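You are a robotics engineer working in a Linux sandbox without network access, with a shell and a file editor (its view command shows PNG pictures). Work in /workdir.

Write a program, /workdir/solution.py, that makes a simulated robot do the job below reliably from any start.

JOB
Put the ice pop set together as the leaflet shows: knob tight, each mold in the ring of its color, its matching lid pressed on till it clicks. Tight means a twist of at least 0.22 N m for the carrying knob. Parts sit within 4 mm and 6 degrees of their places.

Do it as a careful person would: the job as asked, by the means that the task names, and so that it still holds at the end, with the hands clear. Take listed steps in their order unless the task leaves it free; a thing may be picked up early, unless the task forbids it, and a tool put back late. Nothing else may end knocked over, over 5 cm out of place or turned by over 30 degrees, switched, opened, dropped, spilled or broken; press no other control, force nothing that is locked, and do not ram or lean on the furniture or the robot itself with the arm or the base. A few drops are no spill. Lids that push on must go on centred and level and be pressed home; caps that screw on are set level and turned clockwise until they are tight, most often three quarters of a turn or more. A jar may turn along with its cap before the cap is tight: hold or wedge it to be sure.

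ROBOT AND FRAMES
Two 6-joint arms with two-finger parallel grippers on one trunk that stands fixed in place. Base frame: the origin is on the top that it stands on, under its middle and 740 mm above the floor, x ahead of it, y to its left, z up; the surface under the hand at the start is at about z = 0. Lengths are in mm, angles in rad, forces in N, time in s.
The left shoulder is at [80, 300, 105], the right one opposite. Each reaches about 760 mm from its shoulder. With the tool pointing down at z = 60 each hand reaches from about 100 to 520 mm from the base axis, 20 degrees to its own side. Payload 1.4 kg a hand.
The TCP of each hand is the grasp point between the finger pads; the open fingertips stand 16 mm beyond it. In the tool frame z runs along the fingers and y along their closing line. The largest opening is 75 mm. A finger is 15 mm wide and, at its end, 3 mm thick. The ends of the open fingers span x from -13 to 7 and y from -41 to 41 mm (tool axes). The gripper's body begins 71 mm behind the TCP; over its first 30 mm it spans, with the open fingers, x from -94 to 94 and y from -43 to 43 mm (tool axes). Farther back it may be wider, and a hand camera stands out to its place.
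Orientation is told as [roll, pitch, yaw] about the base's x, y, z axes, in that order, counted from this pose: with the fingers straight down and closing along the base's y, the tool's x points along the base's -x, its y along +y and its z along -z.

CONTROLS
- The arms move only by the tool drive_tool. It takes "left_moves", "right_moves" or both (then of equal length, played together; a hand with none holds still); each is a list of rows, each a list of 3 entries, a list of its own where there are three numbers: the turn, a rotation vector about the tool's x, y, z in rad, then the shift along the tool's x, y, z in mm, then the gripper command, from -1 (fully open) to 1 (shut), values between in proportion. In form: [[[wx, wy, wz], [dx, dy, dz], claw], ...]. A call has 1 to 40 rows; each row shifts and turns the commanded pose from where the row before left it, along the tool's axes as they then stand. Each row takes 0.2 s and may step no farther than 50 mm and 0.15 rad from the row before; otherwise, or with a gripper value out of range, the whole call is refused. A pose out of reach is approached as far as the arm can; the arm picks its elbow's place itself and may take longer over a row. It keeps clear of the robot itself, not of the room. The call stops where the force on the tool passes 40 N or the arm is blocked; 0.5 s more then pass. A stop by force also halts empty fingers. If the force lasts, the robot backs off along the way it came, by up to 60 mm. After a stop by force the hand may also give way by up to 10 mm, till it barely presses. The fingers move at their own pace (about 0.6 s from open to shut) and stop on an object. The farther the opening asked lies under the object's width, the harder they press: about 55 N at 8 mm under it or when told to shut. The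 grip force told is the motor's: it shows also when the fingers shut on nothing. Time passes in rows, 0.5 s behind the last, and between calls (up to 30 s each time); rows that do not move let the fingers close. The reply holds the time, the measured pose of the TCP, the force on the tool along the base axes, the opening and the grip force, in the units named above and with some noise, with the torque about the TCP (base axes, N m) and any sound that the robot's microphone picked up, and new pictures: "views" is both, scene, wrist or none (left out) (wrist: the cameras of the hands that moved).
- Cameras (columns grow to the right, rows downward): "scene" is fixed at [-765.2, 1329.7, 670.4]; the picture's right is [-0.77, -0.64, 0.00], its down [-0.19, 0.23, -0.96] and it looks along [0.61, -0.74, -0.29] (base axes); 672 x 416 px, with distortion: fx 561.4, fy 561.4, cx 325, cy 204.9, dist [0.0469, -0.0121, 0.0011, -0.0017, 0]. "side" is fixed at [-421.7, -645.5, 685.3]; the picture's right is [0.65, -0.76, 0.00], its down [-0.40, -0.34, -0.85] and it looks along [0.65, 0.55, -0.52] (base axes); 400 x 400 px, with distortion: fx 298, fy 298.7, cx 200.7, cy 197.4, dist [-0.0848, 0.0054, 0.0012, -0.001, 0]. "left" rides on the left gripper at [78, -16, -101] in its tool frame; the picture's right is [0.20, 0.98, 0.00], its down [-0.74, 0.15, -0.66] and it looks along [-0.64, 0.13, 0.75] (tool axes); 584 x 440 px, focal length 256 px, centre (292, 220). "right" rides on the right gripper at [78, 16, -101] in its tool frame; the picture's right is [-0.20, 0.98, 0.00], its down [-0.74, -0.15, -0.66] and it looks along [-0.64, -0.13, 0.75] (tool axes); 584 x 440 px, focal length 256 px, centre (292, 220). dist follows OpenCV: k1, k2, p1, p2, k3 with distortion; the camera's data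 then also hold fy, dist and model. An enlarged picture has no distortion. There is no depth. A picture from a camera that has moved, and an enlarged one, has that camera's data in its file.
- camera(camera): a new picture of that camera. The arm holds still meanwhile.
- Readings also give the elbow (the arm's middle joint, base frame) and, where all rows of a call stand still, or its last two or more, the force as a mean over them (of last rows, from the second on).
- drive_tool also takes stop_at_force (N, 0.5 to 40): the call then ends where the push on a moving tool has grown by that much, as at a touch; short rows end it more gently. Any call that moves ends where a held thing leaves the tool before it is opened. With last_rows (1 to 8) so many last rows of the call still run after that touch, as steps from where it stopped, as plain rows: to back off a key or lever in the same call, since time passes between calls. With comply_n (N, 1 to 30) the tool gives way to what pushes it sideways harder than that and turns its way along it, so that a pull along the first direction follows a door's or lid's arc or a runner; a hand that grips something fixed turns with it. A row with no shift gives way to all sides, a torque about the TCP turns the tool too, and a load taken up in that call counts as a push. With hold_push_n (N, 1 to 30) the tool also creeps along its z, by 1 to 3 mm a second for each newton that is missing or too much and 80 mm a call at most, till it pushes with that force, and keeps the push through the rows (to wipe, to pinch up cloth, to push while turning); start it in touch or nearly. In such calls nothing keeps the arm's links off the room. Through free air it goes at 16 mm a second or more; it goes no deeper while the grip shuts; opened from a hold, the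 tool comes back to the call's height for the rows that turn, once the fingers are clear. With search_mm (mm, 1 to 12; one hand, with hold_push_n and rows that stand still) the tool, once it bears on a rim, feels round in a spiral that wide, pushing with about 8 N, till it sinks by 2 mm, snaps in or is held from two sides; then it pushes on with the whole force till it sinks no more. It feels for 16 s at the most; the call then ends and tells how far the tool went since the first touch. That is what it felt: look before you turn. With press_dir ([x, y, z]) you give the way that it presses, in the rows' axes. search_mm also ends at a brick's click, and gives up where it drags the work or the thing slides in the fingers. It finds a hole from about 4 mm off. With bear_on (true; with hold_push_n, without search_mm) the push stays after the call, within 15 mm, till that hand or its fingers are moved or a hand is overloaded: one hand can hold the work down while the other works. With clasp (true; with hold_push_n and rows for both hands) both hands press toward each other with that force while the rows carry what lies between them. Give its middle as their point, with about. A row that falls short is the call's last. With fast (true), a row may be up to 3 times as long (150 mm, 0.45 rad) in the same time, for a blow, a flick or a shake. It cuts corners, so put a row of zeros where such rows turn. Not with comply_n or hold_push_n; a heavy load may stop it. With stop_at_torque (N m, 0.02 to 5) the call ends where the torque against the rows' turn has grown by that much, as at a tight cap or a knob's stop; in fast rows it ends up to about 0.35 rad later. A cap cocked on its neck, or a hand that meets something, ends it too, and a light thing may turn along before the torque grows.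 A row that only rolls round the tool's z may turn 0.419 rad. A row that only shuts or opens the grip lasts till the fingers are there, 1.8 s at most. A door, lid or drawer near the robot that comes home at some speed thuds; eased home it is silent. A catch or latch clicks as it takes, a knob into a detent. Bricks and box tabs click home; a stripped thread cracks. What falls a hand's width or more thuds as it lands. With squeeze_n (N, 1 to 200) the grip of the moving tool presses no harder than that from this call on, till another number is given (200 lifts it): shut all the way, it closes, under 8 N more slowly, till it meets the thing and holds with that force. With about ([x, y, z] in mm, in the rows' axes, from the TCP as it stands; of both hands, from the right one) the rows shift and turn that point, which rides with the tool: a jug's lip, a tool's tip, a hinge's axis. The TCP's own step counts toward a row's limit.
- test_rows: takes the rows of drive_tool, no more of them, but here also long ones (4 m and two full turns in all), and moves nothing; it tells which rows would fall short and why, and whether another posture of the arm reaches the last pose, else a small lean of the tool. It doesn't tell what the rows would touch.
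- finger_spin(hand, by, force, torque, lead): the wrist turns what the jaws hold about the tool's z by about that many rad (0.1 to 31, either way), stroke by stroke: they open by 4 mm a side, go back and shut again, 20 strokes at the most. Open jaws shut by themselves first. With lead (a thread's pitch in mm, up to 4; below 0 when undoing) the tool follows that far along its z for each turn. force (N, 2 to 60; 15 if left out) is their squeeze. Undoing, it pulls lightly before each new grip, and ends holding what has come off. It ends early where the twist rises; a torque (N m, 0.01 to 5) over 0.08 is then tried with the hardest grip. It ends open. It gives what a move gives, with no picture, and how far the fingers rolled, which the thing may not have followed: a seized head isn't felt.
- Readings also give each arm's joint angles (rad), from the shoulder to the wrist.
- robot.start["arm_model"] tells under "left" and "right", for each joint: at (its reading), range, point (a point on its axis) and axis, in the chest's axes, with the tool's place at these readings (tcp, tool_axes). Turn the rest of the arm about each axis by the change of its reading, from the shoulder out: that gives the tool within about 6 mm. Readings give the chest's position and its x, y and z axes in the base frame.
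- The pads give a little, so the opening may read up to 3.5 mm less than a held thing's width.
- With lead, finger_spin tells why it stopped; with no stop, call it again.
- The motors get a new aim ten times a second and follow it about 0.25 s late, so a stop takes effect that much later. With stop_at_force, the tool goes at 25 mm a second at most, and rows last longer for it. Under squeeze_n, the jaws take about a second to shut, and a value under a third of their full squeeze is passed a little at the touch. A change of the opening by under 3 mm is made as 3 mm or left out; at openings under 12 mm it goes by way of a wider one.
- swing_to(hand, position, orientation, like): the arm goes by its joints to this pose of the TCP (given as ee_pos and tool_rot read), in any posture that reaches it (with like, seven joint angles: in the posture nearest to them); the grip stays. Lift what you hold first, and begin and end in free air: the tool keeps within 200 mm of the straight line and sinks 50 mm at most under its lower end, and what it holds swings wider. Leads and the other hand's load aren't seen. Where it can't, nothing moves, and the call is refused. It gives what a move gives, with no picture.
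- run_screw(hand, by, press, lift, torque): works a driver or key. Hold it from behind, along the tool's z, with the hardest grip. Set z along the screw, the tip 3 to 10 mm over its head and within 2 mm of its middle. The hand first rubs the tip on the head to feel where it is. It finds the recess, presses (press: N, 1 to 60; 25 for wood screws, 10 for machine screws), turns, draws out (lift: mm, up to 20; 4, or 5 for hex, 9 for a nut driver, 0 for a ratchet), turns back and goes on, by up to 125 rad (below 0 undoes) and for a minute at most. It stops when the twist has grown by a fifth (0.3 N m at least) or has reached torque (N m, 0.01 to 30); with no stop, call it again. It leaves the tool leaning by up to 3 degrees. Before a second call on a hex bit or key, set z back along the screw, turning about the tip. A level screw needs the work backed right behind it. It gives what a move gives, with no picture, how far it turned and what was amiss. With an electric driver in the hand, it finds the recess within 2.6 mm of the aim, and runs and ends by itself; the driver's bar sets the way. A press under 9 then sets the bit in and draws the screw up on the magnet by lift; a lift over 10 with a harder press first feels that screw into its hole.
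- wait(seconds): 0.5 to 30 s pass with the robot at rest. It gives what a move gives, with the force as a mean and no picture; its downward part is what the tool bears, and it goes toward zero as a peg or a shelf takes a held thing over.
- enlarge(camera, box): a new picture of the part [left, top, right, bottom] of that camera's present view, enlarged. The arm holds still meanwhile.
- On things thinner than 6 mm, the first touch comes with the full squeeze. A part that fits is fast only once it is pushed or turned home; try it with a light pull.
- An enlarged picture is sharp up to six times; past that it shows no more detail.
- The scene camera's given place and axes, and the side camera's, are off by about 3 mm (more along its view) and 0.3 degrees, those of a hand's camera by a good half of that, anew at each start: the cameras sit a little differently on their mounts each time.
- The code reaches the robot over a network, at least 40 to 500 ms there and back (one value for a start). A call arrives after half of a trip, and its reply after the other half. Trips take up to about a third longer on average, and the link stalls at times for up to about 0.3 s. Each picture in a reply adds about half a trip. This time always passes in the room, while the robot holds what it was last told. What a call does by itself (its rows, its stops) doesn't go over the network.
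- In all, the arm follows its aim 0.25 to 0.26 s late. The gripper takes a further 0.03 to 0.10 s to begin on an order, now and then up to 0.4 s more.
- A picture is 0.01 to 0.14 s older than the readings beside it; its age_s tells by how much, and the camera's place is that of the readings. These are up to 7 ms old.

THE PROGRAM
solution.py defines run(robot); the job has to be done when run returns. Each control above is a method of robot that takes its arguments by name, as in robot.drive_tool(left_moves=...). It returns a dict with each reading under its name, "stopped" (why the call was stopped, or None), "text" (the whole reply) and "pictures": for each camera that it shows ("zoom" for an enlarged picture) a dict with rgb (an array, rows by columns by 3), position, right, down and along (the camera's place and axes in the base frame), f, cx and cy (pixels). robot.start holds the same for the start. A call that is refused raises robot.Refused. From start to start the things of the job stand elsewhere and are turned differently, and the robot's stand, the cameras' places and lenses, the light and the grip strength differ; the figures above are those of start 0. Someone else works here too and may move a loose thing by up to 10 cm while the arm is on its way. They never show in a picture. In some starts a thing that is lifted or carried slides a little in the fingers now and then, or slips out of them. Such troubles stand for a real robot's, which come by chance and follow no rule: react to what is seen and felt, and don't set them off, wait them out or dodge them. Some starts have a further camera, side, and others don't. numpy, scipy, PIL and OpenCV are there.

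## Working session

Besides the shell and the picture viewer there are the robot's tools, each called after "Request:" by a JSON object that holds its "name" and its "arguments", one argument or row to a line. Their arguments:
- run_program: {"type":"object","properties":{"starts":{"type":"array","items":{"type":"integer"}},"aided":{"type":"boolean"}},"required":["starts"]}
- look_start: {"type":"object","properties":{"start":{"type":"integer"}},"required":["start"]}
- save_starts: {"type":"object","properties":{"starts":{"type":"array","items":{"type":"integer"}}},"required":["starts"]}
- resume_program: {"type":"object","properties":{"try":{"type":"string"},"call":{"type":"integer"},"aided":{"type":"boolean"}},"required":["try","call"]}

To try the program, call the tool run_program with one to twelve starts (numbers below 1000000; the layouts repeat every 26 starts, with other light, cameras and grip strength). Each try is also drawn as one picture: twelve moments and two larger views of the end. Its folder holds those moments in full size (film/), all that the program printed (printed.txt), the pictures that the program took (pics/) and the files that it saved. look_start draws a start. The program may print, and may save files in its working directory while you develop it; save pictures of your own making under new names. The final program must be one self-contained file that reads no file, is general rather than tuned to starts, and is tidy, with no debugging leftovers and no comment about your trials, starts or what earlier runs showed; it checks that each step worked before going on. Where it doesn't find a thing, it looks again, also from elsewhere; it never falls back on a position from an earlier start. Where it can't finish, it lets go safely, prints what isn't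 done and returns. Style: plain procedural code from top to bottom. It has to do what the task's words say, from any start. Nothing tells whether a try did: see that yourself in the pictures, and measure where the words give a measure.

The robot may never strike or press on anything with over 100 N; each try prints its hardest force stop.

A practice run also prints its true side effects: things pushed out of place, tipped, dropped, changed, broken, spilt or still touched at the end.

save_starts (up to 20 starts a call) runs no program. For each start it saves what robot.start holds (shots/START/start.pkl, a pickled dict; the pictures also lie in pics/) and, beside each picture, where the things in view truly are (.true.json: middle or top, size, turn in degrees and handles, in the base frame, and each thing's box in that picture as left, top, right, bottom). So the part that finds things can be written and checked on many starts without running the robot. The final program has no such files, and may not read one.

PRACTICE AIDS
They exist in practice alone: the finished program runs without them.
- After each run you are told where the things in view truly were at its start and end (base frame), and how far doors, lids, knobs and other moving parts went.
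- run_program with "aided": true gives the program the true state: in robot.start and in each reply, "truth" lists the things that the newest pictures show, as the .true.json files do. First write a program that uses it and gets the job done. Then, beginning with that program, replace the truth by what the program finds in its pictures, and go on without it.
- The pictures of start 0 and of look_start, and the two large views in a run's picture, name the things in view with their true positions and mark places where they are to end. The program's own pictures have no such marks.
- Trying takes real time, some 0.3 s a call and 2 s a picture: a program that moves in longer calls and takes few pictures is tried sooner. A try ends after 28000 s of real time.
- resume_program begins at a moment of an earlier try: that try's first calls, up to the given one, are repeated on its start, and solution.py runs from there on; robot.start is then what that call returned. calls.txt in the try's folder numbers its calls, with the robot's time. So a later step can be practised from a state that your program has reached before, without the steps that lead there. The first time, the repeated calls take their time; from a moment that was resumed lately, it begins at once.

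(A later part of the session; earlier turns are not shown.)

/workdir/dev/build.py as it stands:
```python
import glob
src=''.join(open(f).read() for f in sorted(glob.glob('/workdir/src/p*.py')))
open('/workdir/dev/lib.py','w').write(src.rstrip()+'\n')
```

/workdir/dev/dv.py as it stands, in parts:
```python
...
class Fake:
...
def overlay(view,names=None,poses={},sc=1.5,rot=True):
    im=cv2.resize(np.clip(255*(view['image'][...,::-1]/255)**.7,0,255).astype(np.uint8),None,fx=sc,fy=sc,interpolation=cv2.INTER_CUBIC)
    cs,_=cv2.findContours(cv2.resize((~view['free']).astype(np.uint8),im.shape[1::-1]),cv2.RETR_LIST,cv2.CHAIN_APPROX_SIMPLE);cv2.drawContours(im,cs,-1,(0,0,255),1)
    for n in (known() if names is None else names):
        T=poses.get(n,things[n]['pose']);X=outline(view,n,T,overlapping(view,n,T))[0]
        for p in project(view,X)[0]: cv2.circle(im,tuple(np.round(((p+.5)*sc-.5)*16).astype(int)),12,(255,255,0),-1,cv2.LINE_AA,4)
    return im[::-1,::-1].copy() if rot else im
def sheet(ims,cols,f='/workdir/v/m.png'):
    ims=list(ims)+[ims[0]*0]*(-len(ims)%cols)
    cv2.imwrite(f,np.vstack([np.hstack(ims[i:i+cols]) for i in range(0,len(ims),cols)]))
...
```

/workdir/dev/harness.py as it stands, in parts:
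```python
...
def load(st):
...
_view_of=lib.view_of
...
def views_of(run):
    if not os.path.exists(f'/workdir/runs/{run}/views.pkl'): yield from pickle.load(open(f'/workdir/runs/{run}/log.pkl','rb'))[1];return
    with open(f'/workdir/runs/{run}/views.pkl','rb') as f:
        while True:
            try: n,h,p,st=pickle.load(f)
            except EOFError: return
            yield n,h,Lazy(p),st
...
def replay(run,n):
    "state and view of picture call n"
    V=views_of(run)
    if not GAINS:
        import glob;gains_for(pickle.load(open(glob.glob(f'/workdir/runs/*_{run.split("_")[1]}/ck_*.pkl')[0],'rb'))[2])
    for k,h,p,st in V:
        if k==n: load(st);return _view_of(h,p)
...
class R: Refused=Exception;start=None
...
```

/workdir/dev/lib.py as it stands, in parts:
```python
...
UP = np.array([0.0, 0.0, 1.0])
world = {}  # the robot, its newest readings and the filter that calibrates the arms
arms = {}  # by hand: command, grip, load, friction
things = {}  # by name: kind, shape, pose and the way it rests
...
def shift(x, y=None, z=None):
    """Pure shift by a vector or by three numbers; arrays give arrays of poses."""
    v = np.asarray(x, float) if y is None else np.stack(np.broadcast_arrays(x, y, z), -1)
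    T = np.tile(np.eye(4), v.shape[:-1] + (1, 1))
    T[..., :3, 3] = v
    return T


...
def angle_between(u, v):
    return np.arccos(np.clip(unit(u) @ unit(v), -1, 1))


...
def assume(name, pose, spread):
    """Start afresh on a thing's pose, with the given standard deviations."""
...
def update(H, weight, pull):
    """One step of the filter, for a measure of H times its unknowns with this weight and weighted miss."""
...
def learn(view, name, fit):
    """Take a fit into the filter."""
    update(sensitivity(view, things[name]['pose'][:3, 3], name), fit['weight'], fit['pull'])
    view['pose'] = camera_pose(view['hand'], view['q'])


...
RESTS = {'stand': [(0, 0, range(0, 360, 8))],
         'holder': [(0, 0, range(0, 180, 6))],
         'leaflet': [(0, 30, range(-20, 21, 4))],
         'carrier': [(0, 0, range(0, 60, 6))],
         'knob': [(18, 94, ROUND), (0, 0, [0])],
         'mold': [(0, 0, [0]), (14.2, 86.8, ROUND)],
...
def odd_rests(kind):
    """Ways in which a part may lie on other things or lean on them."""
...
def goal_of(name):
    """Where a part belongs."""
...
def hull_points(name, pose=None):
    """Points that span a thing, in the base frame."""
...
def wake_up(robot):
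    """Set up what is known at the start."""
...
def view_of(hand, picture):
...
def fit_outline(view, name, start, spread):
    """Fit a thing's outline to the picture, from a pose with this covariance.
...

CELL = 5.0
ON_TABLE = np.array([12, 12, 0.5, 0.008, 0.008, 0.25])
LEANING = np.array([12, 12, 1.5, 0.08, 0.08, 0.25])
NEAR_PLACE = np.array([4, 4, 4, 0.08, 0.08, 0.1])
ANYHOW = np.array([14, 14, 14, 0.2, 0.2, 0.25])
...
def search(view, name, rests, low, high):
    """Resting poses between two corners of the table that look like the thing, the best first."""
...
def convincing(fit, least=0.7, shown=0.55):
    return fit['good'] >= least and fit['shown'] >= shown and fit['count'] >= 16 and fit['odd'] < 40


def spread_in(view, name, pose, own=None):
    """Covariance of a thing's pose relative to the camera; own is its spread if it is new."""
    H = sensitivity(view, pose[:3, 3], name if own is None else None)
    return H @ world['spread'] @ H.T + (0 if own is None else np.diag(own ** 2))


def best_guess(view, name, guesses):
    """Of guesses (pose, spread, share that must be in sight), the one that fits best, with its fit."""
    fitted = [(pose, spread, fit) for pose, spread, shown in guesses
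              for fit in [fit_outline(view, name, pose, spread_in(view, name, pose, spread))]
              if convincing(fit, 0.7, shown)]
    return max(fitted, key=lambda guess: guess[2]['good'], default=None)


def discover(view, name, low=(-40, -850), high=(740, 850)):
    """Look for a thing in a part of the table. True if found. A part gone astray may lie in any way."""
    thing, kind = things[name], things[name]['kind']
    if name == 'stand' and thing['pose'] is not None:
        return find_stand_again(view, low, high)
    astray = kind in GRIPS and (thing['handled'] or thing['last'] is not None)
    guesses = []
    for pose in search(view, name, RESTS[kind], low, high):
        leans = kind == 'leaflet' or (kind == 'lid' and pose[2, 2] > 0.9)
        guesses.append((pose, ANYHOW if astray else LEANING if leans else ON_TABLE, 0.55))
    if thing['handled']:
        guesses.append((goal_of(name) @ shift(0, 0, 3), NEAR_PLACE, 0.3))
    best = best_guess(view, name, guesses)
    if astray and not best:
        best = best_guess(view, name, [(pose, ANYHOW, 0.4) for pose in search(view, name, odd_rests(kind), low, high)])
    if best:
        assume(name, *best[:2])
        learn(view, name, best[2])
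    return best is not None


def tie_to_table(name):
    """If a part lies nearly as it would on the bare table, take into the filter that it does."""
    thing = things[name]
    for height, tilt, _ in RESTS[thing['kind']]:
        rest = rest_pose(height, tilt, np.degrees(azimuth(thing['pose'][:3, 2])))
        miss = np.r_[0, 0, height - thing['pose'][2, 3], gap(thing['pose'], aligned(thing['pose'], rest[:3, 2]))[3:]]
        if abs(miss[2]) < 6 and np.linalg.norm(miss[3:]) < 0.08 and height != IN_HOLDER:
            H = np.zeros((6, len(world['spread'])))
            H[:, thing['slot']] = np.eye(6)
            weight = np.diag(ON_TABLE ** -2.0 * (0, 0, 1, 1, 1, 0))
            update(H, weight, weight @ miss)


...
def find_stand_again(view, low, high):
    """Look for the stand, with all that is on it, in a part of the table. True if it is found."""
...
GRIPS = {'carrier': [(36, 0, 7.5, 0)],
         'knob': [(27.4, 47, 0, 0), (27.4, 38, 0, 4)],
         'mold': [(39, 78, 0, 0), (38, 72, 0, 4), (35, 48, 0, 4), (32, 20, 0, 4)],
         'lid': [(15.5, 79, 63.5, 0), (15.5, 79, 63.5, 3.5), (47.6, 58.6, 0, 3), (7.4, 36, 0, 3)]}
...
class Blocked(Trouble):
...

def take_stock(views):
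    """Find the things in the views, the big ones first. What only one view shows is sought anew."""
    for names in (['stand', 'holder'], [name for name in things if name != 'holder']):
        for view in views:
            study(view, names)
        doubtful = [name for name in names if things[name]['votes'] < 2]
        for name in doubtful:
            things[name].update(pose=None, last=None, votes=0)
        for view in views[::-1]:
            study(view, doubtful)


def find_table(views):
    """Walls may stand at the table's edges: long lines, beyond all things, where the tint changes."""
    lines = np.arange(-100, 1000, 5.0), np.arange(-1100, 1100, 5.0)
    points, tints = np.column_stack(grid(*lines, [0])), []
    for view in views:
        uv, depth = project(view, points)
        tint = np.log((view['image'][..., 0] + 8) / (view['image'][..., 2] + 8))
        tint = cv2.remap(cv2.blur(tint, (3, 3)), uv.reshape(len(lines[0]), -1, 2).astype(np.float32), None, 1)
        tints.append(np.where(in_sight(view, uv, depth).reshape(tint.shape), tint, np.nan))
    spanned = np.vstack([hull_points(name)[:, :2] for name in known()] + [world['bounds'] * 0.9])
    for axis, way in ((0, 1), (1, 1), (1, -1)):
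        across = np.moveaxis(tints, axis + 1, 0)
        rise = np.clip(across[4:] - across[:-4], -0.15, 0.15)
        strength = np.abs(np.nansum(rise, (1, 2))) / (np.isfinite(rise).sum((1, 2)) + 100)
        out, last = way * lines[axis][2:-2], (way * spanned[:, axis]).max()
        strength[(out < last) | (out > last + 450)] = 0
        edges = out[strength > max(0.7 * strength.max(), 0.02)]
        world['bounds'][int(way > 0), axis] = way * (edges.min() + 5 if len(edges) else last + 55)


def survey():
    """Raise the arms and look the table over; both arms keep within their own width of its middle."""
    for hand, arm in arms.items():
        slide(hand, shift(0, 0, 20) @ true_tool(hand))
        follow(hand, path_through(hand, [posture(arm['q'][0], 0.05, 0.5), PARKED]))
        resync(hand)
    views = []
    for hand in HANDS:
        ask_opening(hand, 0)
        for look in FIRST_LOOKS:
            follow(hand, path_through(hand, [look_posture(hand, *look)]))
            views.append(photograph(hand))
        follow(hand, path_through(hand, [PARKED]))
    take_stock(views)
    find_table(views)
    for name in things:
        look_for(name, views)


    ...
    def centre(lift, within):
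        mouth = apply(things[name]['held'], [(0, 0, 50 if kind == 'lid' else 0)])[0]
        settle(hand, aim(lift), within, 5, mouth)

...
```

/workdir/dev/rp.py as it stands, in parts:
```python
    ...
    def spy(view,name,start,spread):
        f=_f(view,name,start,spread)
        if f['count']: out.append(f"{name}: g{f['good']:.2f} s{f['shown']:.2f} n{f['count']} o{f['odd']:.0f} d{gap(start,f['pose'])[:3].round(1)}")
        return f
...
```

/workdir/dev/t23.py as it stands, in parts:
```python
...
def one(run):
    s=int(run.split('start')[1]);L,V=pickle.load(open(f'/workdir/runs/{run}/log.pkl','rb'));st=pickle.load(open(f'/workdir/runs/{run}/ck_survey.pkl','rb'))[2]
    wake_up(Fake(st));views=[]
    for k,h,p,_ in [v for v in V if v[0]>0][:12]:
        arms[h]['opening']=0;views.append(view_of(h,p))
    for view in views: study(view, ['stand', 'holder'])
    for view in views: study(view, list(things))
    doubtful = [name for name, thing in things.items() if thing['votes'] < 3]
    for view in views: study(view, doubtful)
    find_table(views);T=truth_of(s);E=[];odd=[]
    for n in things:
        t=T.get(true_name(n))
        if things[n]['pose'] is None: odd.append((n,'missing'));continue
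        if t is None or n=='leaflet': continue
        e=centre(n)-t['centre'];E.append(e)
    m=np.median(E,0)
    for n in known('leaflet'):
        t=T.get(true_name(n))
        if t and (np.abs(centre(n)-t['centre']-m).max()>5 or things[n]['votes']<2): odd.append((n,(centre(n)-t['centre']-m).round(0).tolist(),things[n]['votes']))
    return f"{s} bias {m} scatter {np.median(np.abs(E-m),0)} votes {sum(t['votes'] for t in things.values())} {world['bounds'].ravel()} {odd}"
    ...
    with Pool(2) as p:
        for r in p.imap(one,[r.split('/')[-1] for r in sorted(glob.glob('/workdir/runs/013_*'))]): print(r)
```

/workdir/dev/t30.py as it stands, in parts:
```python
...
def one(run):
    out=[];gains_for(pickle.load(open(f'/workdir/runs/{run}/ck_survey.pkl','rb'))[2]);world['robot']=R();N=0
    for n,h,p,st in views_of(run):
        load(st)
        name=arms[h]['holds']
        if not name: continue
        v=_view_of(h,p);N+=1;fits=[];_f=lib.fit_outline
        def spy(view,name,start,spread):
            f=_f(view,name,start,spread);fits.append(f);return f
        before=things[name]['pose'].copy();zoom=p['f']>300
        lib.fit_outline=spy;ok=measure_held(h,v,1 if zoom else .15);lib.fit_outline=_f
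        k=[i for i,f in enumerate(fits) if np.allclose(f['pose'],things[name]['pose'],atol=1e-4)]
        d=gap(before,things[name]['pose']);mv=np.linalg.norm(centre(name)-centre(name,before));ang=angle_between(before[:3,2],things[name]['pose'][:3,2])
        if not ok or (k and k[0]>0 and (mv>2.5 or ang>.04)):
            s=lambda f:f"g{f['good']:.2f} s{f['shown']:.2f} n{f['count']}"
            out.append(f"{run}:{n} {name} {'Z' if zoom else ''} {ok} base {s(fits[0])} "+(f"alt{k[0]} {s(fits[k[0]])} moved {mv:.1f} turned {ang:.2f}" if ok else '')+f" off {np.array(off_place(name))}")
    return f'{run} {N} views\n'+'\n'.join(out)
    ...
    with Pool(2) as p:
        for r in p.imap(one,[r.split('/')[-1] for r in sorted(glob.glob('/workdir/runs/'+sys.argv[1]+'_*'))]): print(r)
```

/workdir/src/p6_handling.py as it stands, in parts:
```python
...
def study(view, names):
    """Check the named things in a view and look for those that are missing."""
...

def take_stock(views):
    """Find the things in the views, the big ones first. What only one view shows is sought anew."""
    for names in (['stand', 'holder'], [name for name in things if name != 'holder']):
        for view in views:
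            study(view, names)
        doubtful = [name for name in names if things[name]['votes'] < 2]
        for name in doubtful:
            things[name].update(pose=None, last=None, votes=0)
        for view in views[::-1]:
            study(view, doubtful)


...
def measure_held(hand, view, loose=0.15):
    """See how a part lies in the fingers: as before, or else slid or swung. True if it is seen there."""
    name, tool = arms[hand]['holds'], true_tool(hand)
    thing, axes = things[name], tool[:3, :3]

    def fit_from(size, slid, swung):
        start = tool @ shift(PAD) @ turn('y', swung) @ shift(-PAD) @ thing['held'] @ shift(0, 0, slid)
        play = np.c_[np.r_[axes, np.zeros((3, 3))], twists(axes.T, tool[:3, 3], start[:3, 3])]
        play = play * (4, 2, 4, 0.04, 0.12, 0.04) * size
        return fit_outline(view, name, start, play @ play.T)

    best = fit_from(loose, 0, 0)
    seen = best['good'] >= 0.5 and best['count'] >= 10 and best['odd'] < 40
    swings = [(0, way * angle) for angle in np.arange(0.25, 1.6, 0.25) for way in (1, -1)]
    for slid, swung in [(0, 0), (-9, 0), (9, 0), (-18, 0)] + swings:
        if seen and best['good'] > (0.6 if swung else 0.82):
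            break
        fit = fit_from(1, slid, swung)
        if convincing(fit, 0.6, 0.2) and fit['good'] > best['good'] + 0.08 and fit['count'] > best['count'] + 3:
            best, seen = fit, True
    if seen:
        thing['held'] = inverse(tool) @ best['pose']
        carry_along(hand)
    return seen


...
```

View /workdir/v/m.png

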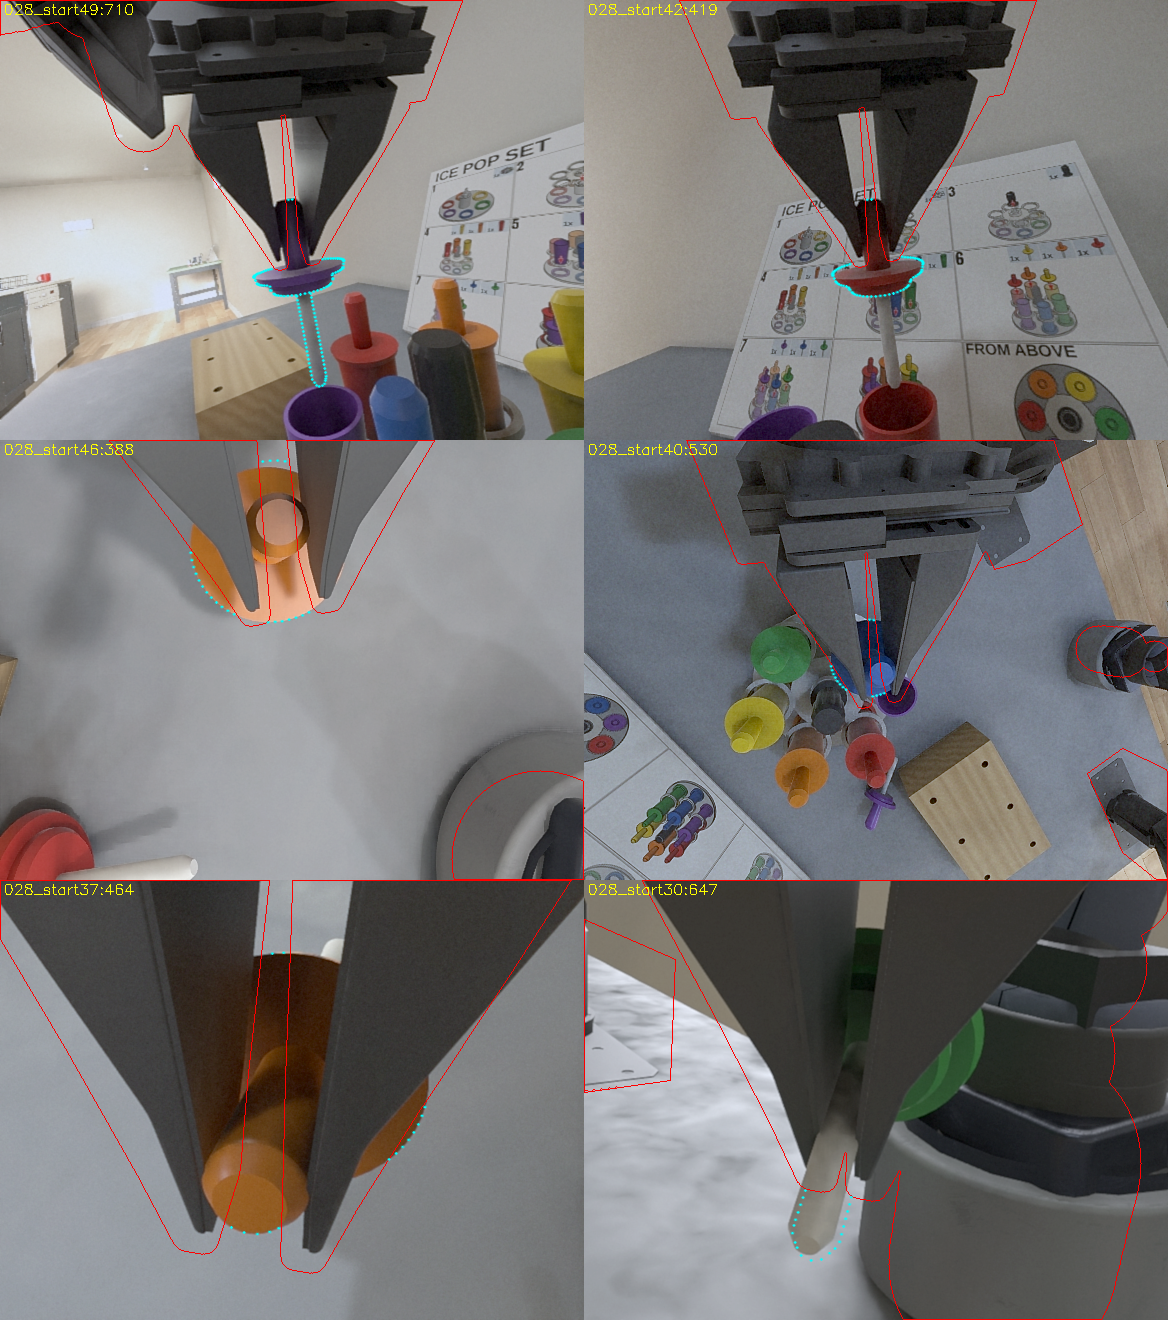

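```bash
cd /workdir && python - <<'E'
def sub(f,a,b):
    s=open(f).read(); assert s.count(a)==1,(f,a,s.count(a)); open(f,'w').write(s.replace(a,b))
sub('src/p6_handling.py','''        if convincing(fit, 0.6, 0.2) and fit['good'] > best['good'] + 0.08 and fit['count'] > best['count'] + 3:
''','''        least = max(0.6, best['good'] + (0.2 if swung else 0.08))
        if convincing(fit, least, 0.2) and fit['count'] > best['count'] + 3:
''')
sub('dev/t23.py',"L,V=pickle.load(open(f'/workdir/runs/{run}/log.pkl','rb'));","V=[v for v in views_of(run) if v[0]<40];")
sub('dev/t23.py','''    for view in views: study(view, ['stand', 'holder'])
    for view in views: study(view, list(things))
    doubtful = [name for name, thing in things.items() if thing['votes'] < 3]
    for view in views: study(view, doubtful)
''','''    take_stock(views)
''')
sub('dev/t23.py',"glob.glob('/workdir/runs/013_*')","glob.glob('/workdir/runs/'+sys.argv[1]+'_*')")
sub('dev/t23.py',"{odd}\"","{odd} holder {things['holder']['votes'] and centre('holder').round()} v{things['holder']['votes']} leaflet v{things['leaflet']['votes']}\"")
E
python dev/build.py; cd dev; time OMP_NUM_THREADS=1 python t23.py 028 | cut -c1-330
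```

```text
29 bias [-0.5  -4.58 -0.09] scatter [4.54 1.46 0.18] votes 71 [   0.   -830.    711.81  380.  ] [('blue mold', 'missing'), ('carrier', [-7.0, 3.0, 0.0], 2), ('knob', [-6.0, -1.0, 0.0], 2), ('orange mold', [-5.0, -2.0, -1.0], 5), ('yellow mold', [5.0, -2.0, -1.0], 6), ('purple mold', [-7.0, -1.0, -1.0], 3), ('orange lid', [6.0, -
30 bias [-2.43  2.05 -0.2 ] scatter [0.2  0.45 0.38] votes 85 [   0.   -775.    760.77  440.  ] [] holder [285.  77.  29.] v7 leaflet v3
34 bias [  3.19 -10.42  -0.26] scatter [4.07 1.5  0.32] votes 90 [   0.   -690.    765.28  525.  ] [('carrier', [-7.0, 1.0, 1.0], 4), ('orange mold', [-9.0, 0.0, -0.0], 3), ('yellow mold', [13.0, 25.0, 0.0], 1), ('green mold', [-10.0, -3.0, -0.0], 4), ('purple mold', [-10.0, -1.0, -0.0], 3)] holder [291. 166.  29.] v6 leaflet v7
37 bias [-2.13  4.7  -0.3 ] scatter [2.76 1.99 0.31] votes 86 [   0.   -470.    767.98  745.  ] [('knob', [6.0, 2.0, 0.0], 7), ('green mold', [6.0, 0.0, -0.0], 6), ('purple mold', [6.0, -2.0, -0.0], 4), ('orange lid', [-5.0, -1.0, -0.0], 2)] holder [282. 379.  29.] v5 leaflet v6
40 bias [ 5.2   9.59 -0.22] scatter [2.48 0.84 0.39] votes 83 [   0.   -765.    764.59  445.  ] [('knob', [5.0, -0.0, -0.0], 3), ('purple mold', [6.0, 0.0, -0.0], 3)] holder [290.  84.  29.] v6 leaflet v4
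41 bias [ 8.57  0.62 -0.24] scatter [2.1  0.94 0.3 ] votes 90 [   0.   -775.    766.95  440.  ] [('green mold', 'missing'), ('knob', [6.0, -1.0, -0.0], 2)] holder [294.  75.  29.] v7 leaflet v6
42 bias [ 8.6   2.94 -0.19] scatter [0.34 0.58 0.37] votes 85 [   0. -675.  755.  540.] [] holder [296. 178.  29.] v6 leaflet v6
43 bias [-3.35  5.49 -0.19] scatter [0.83 0.87 0.41] votes 90 [   0.   -720.    760.24  495.  ] [] holder [298. 124.  29.] v7 leaflet v3
45 bias [ -6.3  -18.49  -0.24] scatter [3.49 1.76 0.32] votes 52 [   0.   -845.    710.    644.41] [('knob', 'missing'), ('orange mold', 'missing'), ('green mold', 'missing'), ('carrier', [-17.0, 10.0, 0.0], 1), ('purple mold', [-9.0, -1.0, -0.0], 6), ('red lid', [8.0, 2.0, -0.0], 3), ('orange lid', [1.0, 6.0, 1.0], 2), ('green 
46 bias [-0.26  1.13 -0.13] scatter [0.98 1.15 0.33] votes 95 [   0.  -775.   762.3  440. ] [('knob', 'missing')] holder [286.  75.  29.] v6 leaflet v7
47 bias [-0.66  1.52 -0.31] scatter [0.35 0.38 0.39] votes 81 [   0. -475.  745.  735.] [('blue mold', [-1.0, 1.0, -0.0], 1)] holder [286. 377.  29.] v5 leaflet v8
49 bias [ 0.89 -1.37 -0.13] scatter [1.74 0.9  0.37] votes 83 [   0. -380.  745.  830.] [('blue mold', [0.0, 1.0, -0.0], 1)] holder [290. 475.  29.] v2 leaflet v5
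real	1m38.274s
user	3m4.589s
sys	0m0.776s
```

```bash
cd /workdir; awk '$1>=200' runs/028_start45/log.txt | cut -c1-150 | head -60; grep -n "holder\|mold\b" runs/028_start45/printed.txt | head
```

```text
 201    454      glance True True [0.41 2.67 0.02] -0.05
 208    469      glance True True [0.43 2.01 0.01] -0.04
 216    486      glance True True [0.31 1.36 0.02] -0.03
 223    502      glance True True [0.26 0.82 0.02] -0.04
 230    520      glance True True [0.16 0.21 0.03] -0.01
 238    540      glance True True [ 0.21 -0.61  0.03] -0.06
 245    555      glance True True [ 0.1  -0.84  0.02] -0.02
 252    572      glance True True [ 0.05 -1.67  0.03] -0.02
 255    576    # drive_tool stopped in row 3 (right hand): the torque grew by the amount asked; the commanded pose is now the measured one []
 259    578      glance True True [ 0.38 -1.96  0.02] -0.01
 270    589      glance True True [ 0.62 -2.54  0.02] 0.01
 270    589 == checkpoint knob
 270    589 red mold [ 394. -188.   48.] tilt 1 v24 right lean 23 w 39 
 278    604    held True 38.0 [-0.99  0.36 -0.47  0.01  0.01  0.01]
 280    608      glance True True [ 0.43 65.16  0.  ] 
 283    612      glance True True [ 0.36 14.04  0.  ] 
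 285    614      glance True True [ 0.28 -2.41  0.01] 
 289    618      glance True True [ 0.96 -1.2   0.03] 
 289    618 == checkpoint red_mold
 289    618 orange mold [ 590. -495.   47.] tilt 0 v2 right lean 68 w 39 via [245.  50.  48.] tilt 0
 297    638    held True 38.5 [ 0.84  0.27 -1.09  0.02  0.01 -0.02]
 299    647    lose blue lid [379. 107.  18.] tilt 71 v1
 305    658      glance: no orange mold [254.  73. 100.] tilt 10 v1
 309    670    lose orange mold [254.  73. 100.] tilt 10 v0
 309    670    study orange mold left None
 311    675    study orange mold left None
 313    682    study orange mold left None
 316    691    study orange mold right None
 318    695    study orange mold right None
 321    703    study orange mold left None
 324    709    study orange mold right None
 327    715    study orange mold left None
 330    721    study orange mold right None
 332    725    study orange mold right None
 335    734    study orange mold left None
 338    743    study orange mold right None
 341    751    study orange mold left None
 344    759    study orange mold right None
 347    768    study orange mold left None
 350    775    study orange mold right None
 352    780    study orange mold right None
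 354    786    study orange mold right None
 354    786 !! the orange mold is nowhere to be seen
 354    786 yellow mold [ 429. -102.   47.] tilt 1 v21 right lean 15 w 39 
 362    798    held True 38.0 [-1.18  0.44 -1.09 -0.01  0.02  0.  ]
 364    802      glance True True [ 3.01 68.3   0.01] 
 367    805      glance True True [ 1.3  14.06  0.  ] 
 371    810      glance True True [ 0.75 -1.71  0.  ] 
 375    814      glance True True [1.46 1.15 0.03] 
 375    814 == checkpoint yellow_mold
 379    825    study orange mold left None
 381    830    study orange mold left None
 383    836    study orange mold left None
 386    845    study orange mold right None
 388    850    study orange mold right None
 391    857    study orange mold left None
 394    863    study orange mold right None
 397    869    study orange mold left None
 400    875    study orange mold right None
 402    879    study orange mold right None
1:the orange mold is nowhere to be seen
2:the orange mold is nowhere to be seen
3:the orange mold is nowhere to be seen
4:the orange mold is nowhere to be seen
5:the orange mold is nowhere to be seen
6:the orange mold is nowhere to be seen
7:the orange mold is nowhere to be seen
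8:the orange mold is nowhere to be seen
9:not done: orange mold, green mold, blue mold, purple mold, red lid, orange lid, yellow lid, green lid, blue lid, purple lid
```

```bash
cd /workdir/dev && cat > t31.py <<'E'
"trace an offline survey: t31 run name"
from harness import *
run,name=sys.argv[1],sys.argv[2].replace('_',' ');V=[v for v in views_of(run) if v[0]<40];st=pickle.load(open(f'/workdir/runs/{run}/ck_survey.pkl','rb'))[2]
wake_up(Fake(st));views=[]
for k,h,p,_ in [v for v in V if v[0]>0][:12]:
    arms[h]['opening']=0;views.append(view_of(h,p))
_f=lib.fit_outline
def spy(view,n,start,spread):
    f=_f(view,n,start,spread)
    if n==name and f['good']>.3 or n==name and things[n]['votes']: print([i for i,v in enumerate(views) if v is view],n,things[n]['votes'],centre(n,f['pose']).round(),f"g{f['good']:.2f} s{f['shown']:.2f} n{f['count']} o{f['odd']:.0f}")
    return f
lib.fit_outline=spy;take_stock(views);lib.fit_outline=_f
print({n:t['votes'] for n,t in things.items()},centre('stand'))
sheet([overlay(v,sc=.8) for v in views],3)
E
OMP_NUM_THREADS=1 python t31.py 028_start45 holder
```

```text
[0] holder 0 [ 21. 570.  27.] g0.33 s0.88 n35 o0
[0] holder 0 [ 23. 595.  29.] g0.31 s0.97 n35 o0
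[0] holder 0 [ 27. 540.  32.] g0.30 s0.83 n32 o0
[1] holder 0 [336. 866.  52.] g0.42 s0.67 n25 o1
[1] holder 0 [335. 827.  51.] g0.43 s0.70 n29 o1
[1] holder 0 [341. 734.  34.] g0.31 s0.88 n29 o0
[1] holder 0 [319. 670.  28.] g0.34 s0.75 n29 o0
[2] holder 0 [221. 500.  31.] g0.72 s0.57 n68 o2
[2] holder 0 [225. 504.  24.] g0.63 s0.79 n53 o1
[2] holder 0 [220. 448.  30.] g0.40 s0.65 n38 o0
[3] holder 1 [218. 491.  29.] g0.00 s0.00 n0 o0
[4] holder 1 [212. 484.  23.] g0.38 s0.10 n6 o1
[5] holder 1 [218. 488.  29.] g0.00 s0.00 n0 o0
[6] holder 1 [218. 488.  29.] g0.00 s0.00 n0 o0
[7] holder 1 [218. 488.  29.] g0.00 s0.00 n0 o0
[8] holder 1 [218. 488.  29.] g0.00 s0.00 n0 o0
[9] holder 1 [218. 488.  29.] g0.00 s0.00 n0 o0
[10] holder 1 [194. 492.  28.] g0.79 s0.52 n34 o2
[11] holder 2 [213. 488.  29.] g0.00 s0.00 n0 o0
{'stand': 7, 'holder': 2, 'leaflet': 4, 'carrier': 1, 'knob': 0, 'red mold': 6, 'orange mold': 0, 'yellow mold': 5, 'green mold': 0, 'blue mold': 6, 'purple mold': 6, 'red lid': 3, 'orange lid': 2, 'yellow lid': 4, 'green lid': 3, 'blue lid': 2, 'purple lid': 1} [ 240.24 -243.21   44.77]
```

View /workdir/v/m.png

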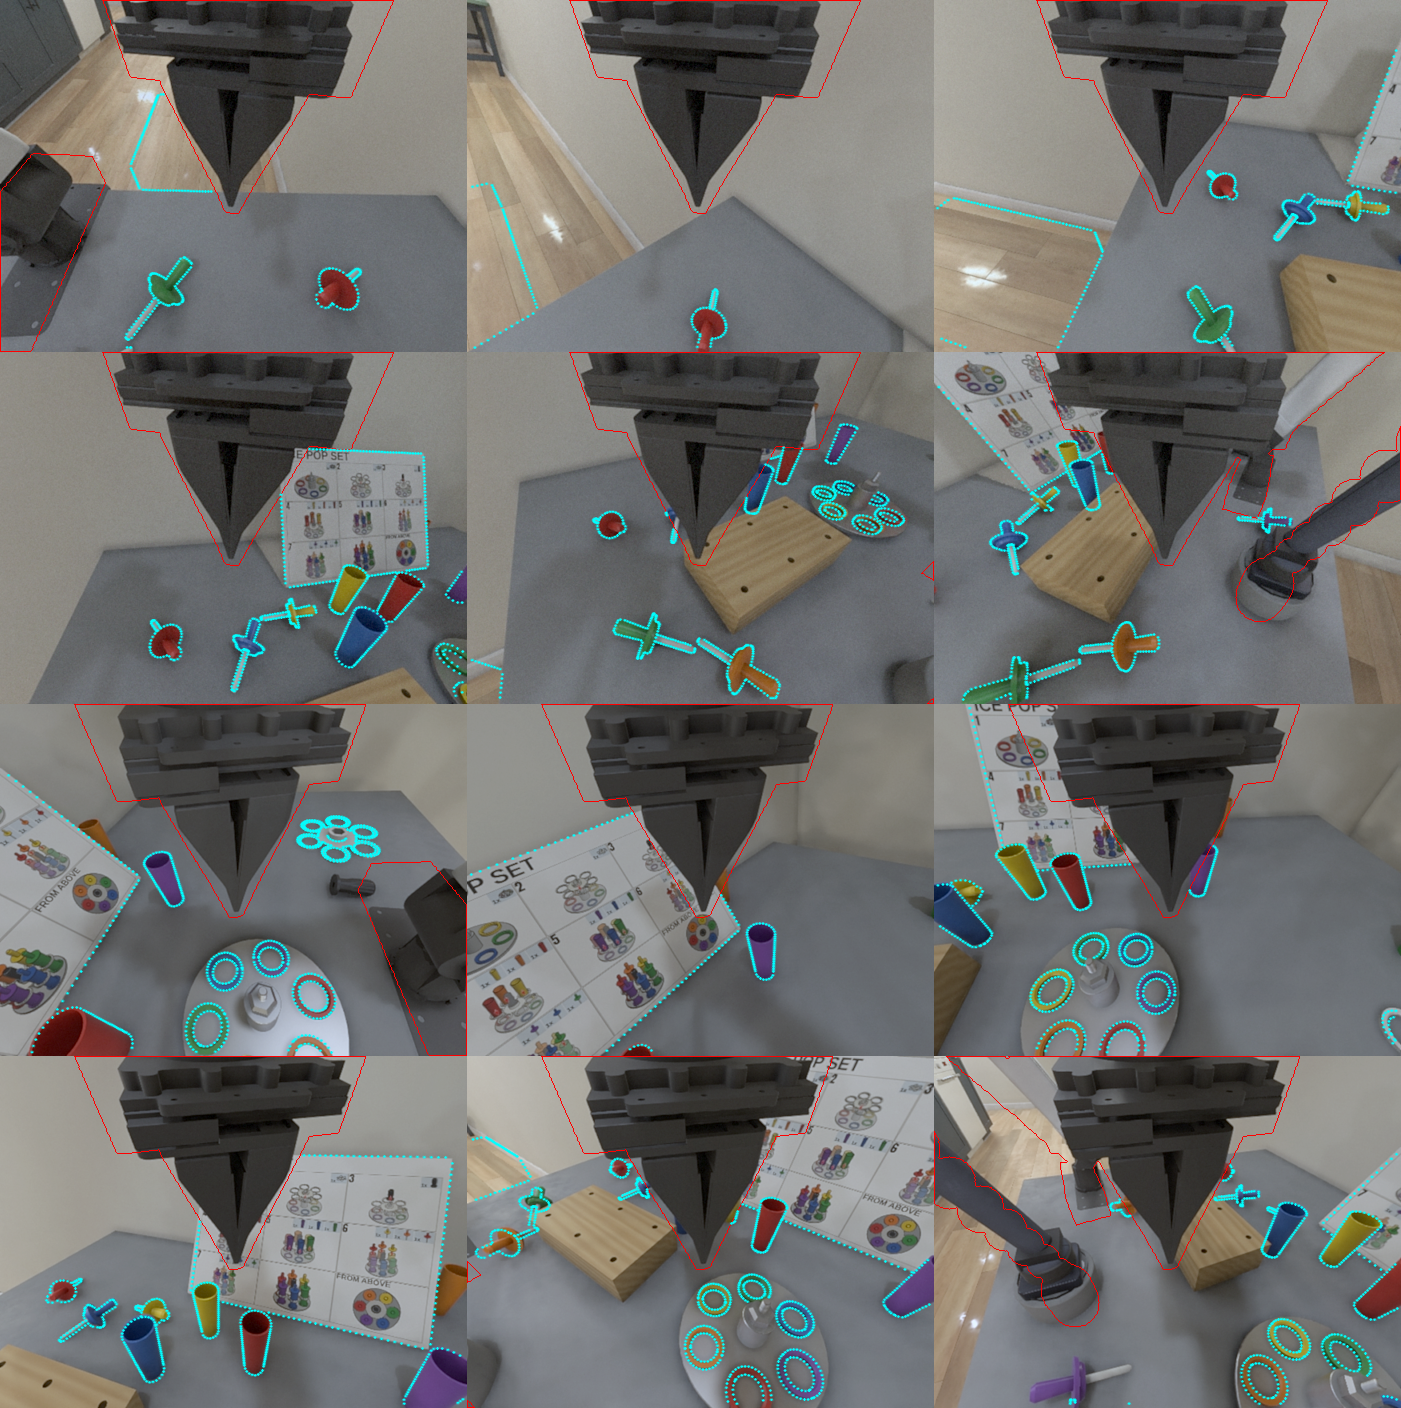

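```bash
cd /workdir && python - <<'E'
def sub(f,a,b):
    s=open(f).read(); assert s.count(a)==1,(f,a,s.count(a)); open(f,'w').write(s.replace(a,b))
P4,P6,P7=[f'src/{n}.py' for n in ('p4_vision','p6_handling','p7_job')]
s=open(P4).read();a=s.index('def best_guess(');b=s.index('def tie_to_table(')
s=s[:a]+'''def best_guess(view, name, guesses):
    """The best fit from guesses (pose, spread, share that must be in sight), or None."""
    fits = []
    for pose, spread, shown in guesses:
        fit = fit_outline(view, name, pose, spread_in(view, name, pose, spread))
        if convincing(fit, 0.7, shown):
            fits.append(dict(fit, start=pose, spread=spread))
    return max(fits, key=lambda fit: fit['good'], default=None)


def seek(view, name, low=TABLE_TOP[0], high=TABLE_TOP[1]):
    """The best fit of a thing in a part of the table, or None. A part gone astray may lie in any way."""
    thing, kind, guesses = things[name], things[name]['kind'], []
    astray = kind in GRIPS and (thing['handled'] or thing['last'] is not None)
    for pose in search(view, name, RESTS[kind], low, high):
        leans = kind == 'leaflet' or (kind == 'lid' and pose[2, 2] > 0.9)
        guesses.append((pose, ANYHOW if astray else LEANING if leans else ON_TABLE, 0.55))
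    if thing['handled']:
        guesses.append((goal_of(name) @ shift(0, 0, 3), NEAR_PLACE, 0.3))
    fit = best_guess(view, name, guesses)
    if astray and not fit:
        poses = search(view, name, odd_rests(kind), low, high)
        fit = best_guess(view, name, [(pose, ANYHOW, 0.4) for pose in poses])
    return fit


def discover(view, name, low=TABLE_TOP[0], high=TABLE_TOP[1]):
    """Look for a thing in a part of the table, and take it to be where it is found. True if it is."""
    if name == 'stand' and things[name]['pose'] is not None:
        return find_stand_again(view, low, high)
    fit = seek(view, name, low, high)
    if fit:
        assume(name, fit['start'], fit['spread'])
        learn(view, name, fit)
    return fit is not None


'''+s[b:]
s=s.replace('CELL = 5.0\n','TABLE_TOP = (-40, -850), (740, 850)  # the most that it may span\nCELL = 5.0\n')
open(P4,'w').write(s)
s=open(P6).read();a=s.index('def take_stock(');b=s.index('def find_table(')
s=s[:a]+'''def take_stock(views):
    """Find the big things in the views that show them best, then the rest."""
    for name in ('stand', 'holder'):
        fits = [seek(view, name) for view in views]
        for k in np.argsort([-fit['good'] * fit['shown'] if fit else 0 for fit in fits]):
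            study(views[k], [name])
    for view in views:
        study(view, [name for name in things if name != 'holder'])
    doubtful = [name for name, thing in things.items() if thing['votes'] < 2 and name != 'holder']
    for name in doubtful:  # what only one view shows is sought anew, in the other order
        things[name].update(pose=None, last=None, votes=0)
    for view in views[::-1]:
        study(view, doubtful)


'''+s[b:]
s=s.replace('''def survey():''','''def widen_table(name):
    """A part that lies beyond a supposed edge shows that the table goes on there."""
    span, (low, high) = hull_points(name)[:, :2], world['bounds']
    world['bounds'] = np.array([np.where(span.min(0) < low - 10, span.min(0) - 55, low),
                                np.where(span.max(0) > high + 10, span.max(0) + 55, high)])


def survey():''')
open(P6,'w').write(s)
sub(P7,'''            tie_to_table(name)
''','''            tie_to_table(name)
            widen_table(name)
''')
E
python dev/build.py; cd dev; export OMP_NUM_THREADS=1; python t23.py 028 | cut -c1-400;  python t23.py 013 | cut -c1-400
```

```text
29 bias [ 4.27 -5.29 -0.04] scatter [3.69 1.21 0.07] votes 67 [   0. -830.  716.  380.] [('blue mold', 'missing'), ('carrier', [-5.0, 2.0, 0.0], 2), ('purple mold', [-5.0, -1.0, -1.0], 3), ('blue lid', [6.0, 1.0, -0.0], 5)] holder [256.   3.  29.] v2 leaflet v6
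30 bias [-1.57  1.45 -0.2 ] scatter [0.98 0.51 0.46] votes 86 [   0.   -775.    762.81  435.  ] [] holder [285.  77.  29.] v7 leaflet v3
34 bias [-3.19 -7.47 -0.2 ] scatter [2.65 0.95 0.24] votes 94 [   0.   -685.    758.67  530.  ] [('orange mold', [-6.0, -0.0, -0.0], 3), ('yellow mold', [10.0, 21.0, 0.0], 1), ('green mold', [-7.0, -2.0, -1.0], 4), ('purple mold', [-7.0, -1.0, -0.0], 3)] holder [284. 169.  29.] v8 leaflet v7
37 bias [-4.54 -0.15 -0.34] scatter [2.86 2.01 0.31] votes 86 [   0.   -475.    767.02  740.  ] [('knob', [6.0, 2.0, 0.0], 7), ('green mold', [6.0, 0.0, -0.0], 5), ('purple mold', [6.0, -2.0, -0.0], 4), ('orange lid', [-5.0, -1.0, -0.0], 2)] holder [280. 375.  29.] v5 leaflet v6
40 bias [-5.29  9.15 -0.22] scatter [2.67 0.94 0.39] votes 81 [   0.   -765.    754.29  445.  ] [('knob', [5.0, -0.0, -0.0], 3), ('purple mold', [7.0, 0.0, -0.0], 3)] holder [279.  83.  29.] v7 leaflet v4
41 bias [-1.3   2.43 -0.24] scatter [2.18 1.   0.34] votes 88 [   0.   -775.    757.23  440.  ] [('green mold', 'missing'), ('knob', [6.0, -1.0, -0.0], 2)] holder [284.  77.  29.] v7 leaflet v6
42 bias [ 7.88  3.64 -0.19] scatter [0.49 0.42 0.38] votes 86 [   0. -670.  755.  540.] [] holder [295. 179.  29.] v7 leaflet v6
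43 bias [-5.86  1.26 -0.2 ] scatter [0.22 0.67 0.4 ] votes 89 [   0.   -725.    756.07  490.  ] [] holder [296. 121.  30.] v8 leaflet v3
45 bias [-7.4  -4.98 -0.17] scatter [1.11 1.02 0.27] votes 70 [   0. -830.  695.  385.] [('knob', 'missing'), ('orange mold', 'missing'), ('green mold', 'missing'), ('carrier', [-6.0, 1.0, 0.0], 1), ('purple lid', [-1.0, 1.0, 0.0], 1)] holder [231.  38.  29.] v6 leaflet v4
46 bias [-14.15   2.53  -0.15] scatter [0.98 1.03 0.31] votes 95 [   0.   -775.    747.91  440.  ] [('knob', 'missing')] holder [272.  77.  29.] v7 leaflet v7
47 bias [-0.32  2.28 -0.29] scatter [1.01 0.75 0.4 ] votes 77 [   0. -475.  745.  735.] [('blue mold', [0.0, 1.0, -0.0], 1)] holder [287. 377.  29.] v5 leaflet v8
49 bias [ 4.25 -1.46 -0.13] scatter [1.91 0.96 0.41] votes 83 [   0. -380.  745.  830.] [('yellow mold', [5.0, 1.0, -1.0], 3), ('blue mold', [1.0, 2.0, -0.0], 1), ('purple mold', [-5.0, -1.0, -1.0], 7)] holder [293. 474.  29.] v4 leaflet v5
0 bias [-3.18 -1.22 -0.2 ] scatter [2.1  1.13 0.43] votes 98 [   0. -680.  745.  535.] [('orange mold', [-6.0, -2.0, -1.0], 6)] holder [284. 175.  29.] v7 leaflet v6
1 bias [ 14.39 -10.58  -0.37] scatter [2.28 1.06 0.28] votes 82 [   0. -590.  760.  625.] [('knob', [-5.0, -1.0, -0.0], 3), ('orange mold', [-6.0, 0.0, -0.0], 3), ('green mold', [-5.0, -2.0, -0.0], 6)] holder [302. 265.  29.] v6 leaflet v7
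10 bias [-3.56  2.53 -0.15] scatter [1.22 0.52 0.23] votes 90 [   0.   -775.    753.33  440.  ] [] holder [282.  78.  29.] v7 leaflet v5
11 bias [-7.11 -3.73 -0.21] scatter [0.96 0.66 0.27] votes 83 [   0. -480.  740.  735.] [] holder [279. 371.  29.] v5 leaflet v5
2 bias [-7.48 -3.79 -0.14] scatter [0.76 0.36 0.25] votes 85 [   0. -780.  735.  430.] [('knob', 'missing')] holder [280.  72.  29.] v3 leaflet v6
22 bias [-5.88  1.75 -0.03] scatter [0.31 0.41 0.25] votes 86 [   0. -375.  740.  835.] [('red mold', [-1.0, -1.0, -1.0], 1)] holder [281. 477.  29.] v4 leaflet v4
23 bias [ 5.17 -8.06 -0.23] scatter [3.48 1.23 0.48] votes 83 [   0. -385.  745.  825.] [('carrier', [-6.0, 2.0, 1.0], 4), ('knob', [-7.0, -2.0, 0.0], 5), ('orange mold', [-8.0, -4.0, -1.0], 6), ('yellow mold', [8.0, 1.0, -1.0], 3), ('blue mold', [1.0, 4.0, -0.0], 1), ('purple mold', [-9.0, -1.0, -1.0], 7), ('blue lid', [7.0, 0.0, -0.0], 4)] holder [295. 469.  29.] v4 leaflet v5
3 bias [ 5.66  3.2  -0.13] scatter [1.57 0.69 0.32] votes 68 [   0.   -825.    717.89  390.  ] [('blue mold', [5.0, 36.0, -31.0], 1)] holder [255.  10.  29.] v3 leaflet v5
4 bias [ 3.85 -5.37 -0.15] scatter [0.97 0.95 0.25] votes 87 [   0. -780.  755.  430.] [] holder [291.  71.  29.] v7 leaflet v5
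5 bias [-7.4   0.24 -0.32] scatter [1.6  1.57 0.34] votes 90 [   0.   -775.    756.93  440.  ] [('orange mold', [6.0, -1.0, -0.0], 3), ('green mold', [5.0, 1.0, -0.0], 4)] holder [278.  75.  29.] v7 leaflet v6
6 bias [-0.48 -2.12 -0.1 ] scatter [2.65 1.24 0.32] votes 92 [   0.   -780.    758.03  435.  ] [] holder [288.  73.  29.] v7 leaflet v5
9 bias [ 5.79  2.76 -0.44] scatter [0.61 0.53 0.45] votes 91 [   0. -475.  750.  740.] [('blue lid', 'missing')] holder [292. 377.  29.] v5 leaflet v7
```

```bash
cd /workdir/dev && cat > t32.py <<'E'
from harness import *
from harness import _view_of
run='028_start45';V=[v for v in views_of(run) if 305<v[0]<345];v=replay(run,V[0][0]);world['robot']=R()
name='orange mold';things['holder'].update(pose=None,votes=0);things[name].update(pose=None,votes=0,last=np.array([254,73,50.]))
ims=[]
for n,h,p,st in V[:9]:
    arms[h]['opening']=0;v=_view_of(h,p);t=time.time();study(v,['holder',name])
    P=things[name]['pose'];print(n,h,things['holder']['votes'],things[name]['votes'],None if P is None else (centre(name).round(1),np.degrees(angle_between(P[:3,2],UP)).round(1),np.sqrt(np.diag(world['spread'])[things[name]['slot']])),round(time.time()-t,1))
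    ims.append(overlay(v,[k for k in ('holder',name) if things[k]['votes']],sc=.8))
sheet(ims,3)
E
OMP_NUM_THREADS=1 python t32.py
```

```text
309 left 1 1 (array([235.7,  57.4, 110.4]), np.float64(0.5), array([1.81, 2.35, 1.96, 0.02, 0.01, 0.25])) 1.3
311 left 2 2 (array([236.6,  51.8, 107.6]), np.float64(0.4), array([1.62, 1.09, 0.61, 0.01, 0.01, 0.24])) 0.1
313 left 3 3 (array([237. ,  52.2, 107.5]), np.float64(0.5), array([1.55, 1.01, 0.58, 0.01, 0.  , 0.24])) 0.1
316 right 4 4 (array([237.6,  52.3, 107.2]), np.float64(0.4), array([1.49, 0.8 , 0.48, 0.  , 0.  , 0.24])) 0.1
318 right 4 4 (array([237.6,  52.3, 107.2]), np.float64(0.4), array([1.49, 0.8 , 0.48, 0.  , 0.  , 0.24])) 0.0
321 left 4 4 (array([237.6,  52.3, 107.2]), np.float64(0.4), array([1.49, 0.8 , 0.48, 0.  , 0.  , 0.24])) 0.0
324 right 4 4 (array([237.6,  52.3, 107.2]), np.float64(0.4), array([1.49, 0.8 , 0.48, 0.  , 0.  , 0.24])) 0.0
327 left 5 5 (array([237.2,  52.2, 107.2]), np.float64(0.4), array([1.47, 0.78, 0.47, 0.  , 0.  , 0.23])) 0.0
330 right 5 5 (array([237.2,  52.2, 107.2]), np.float64(0.4), array([1.47, 0.78, 0.47, 0.  , 0.  , 0.23])) 0.0
```

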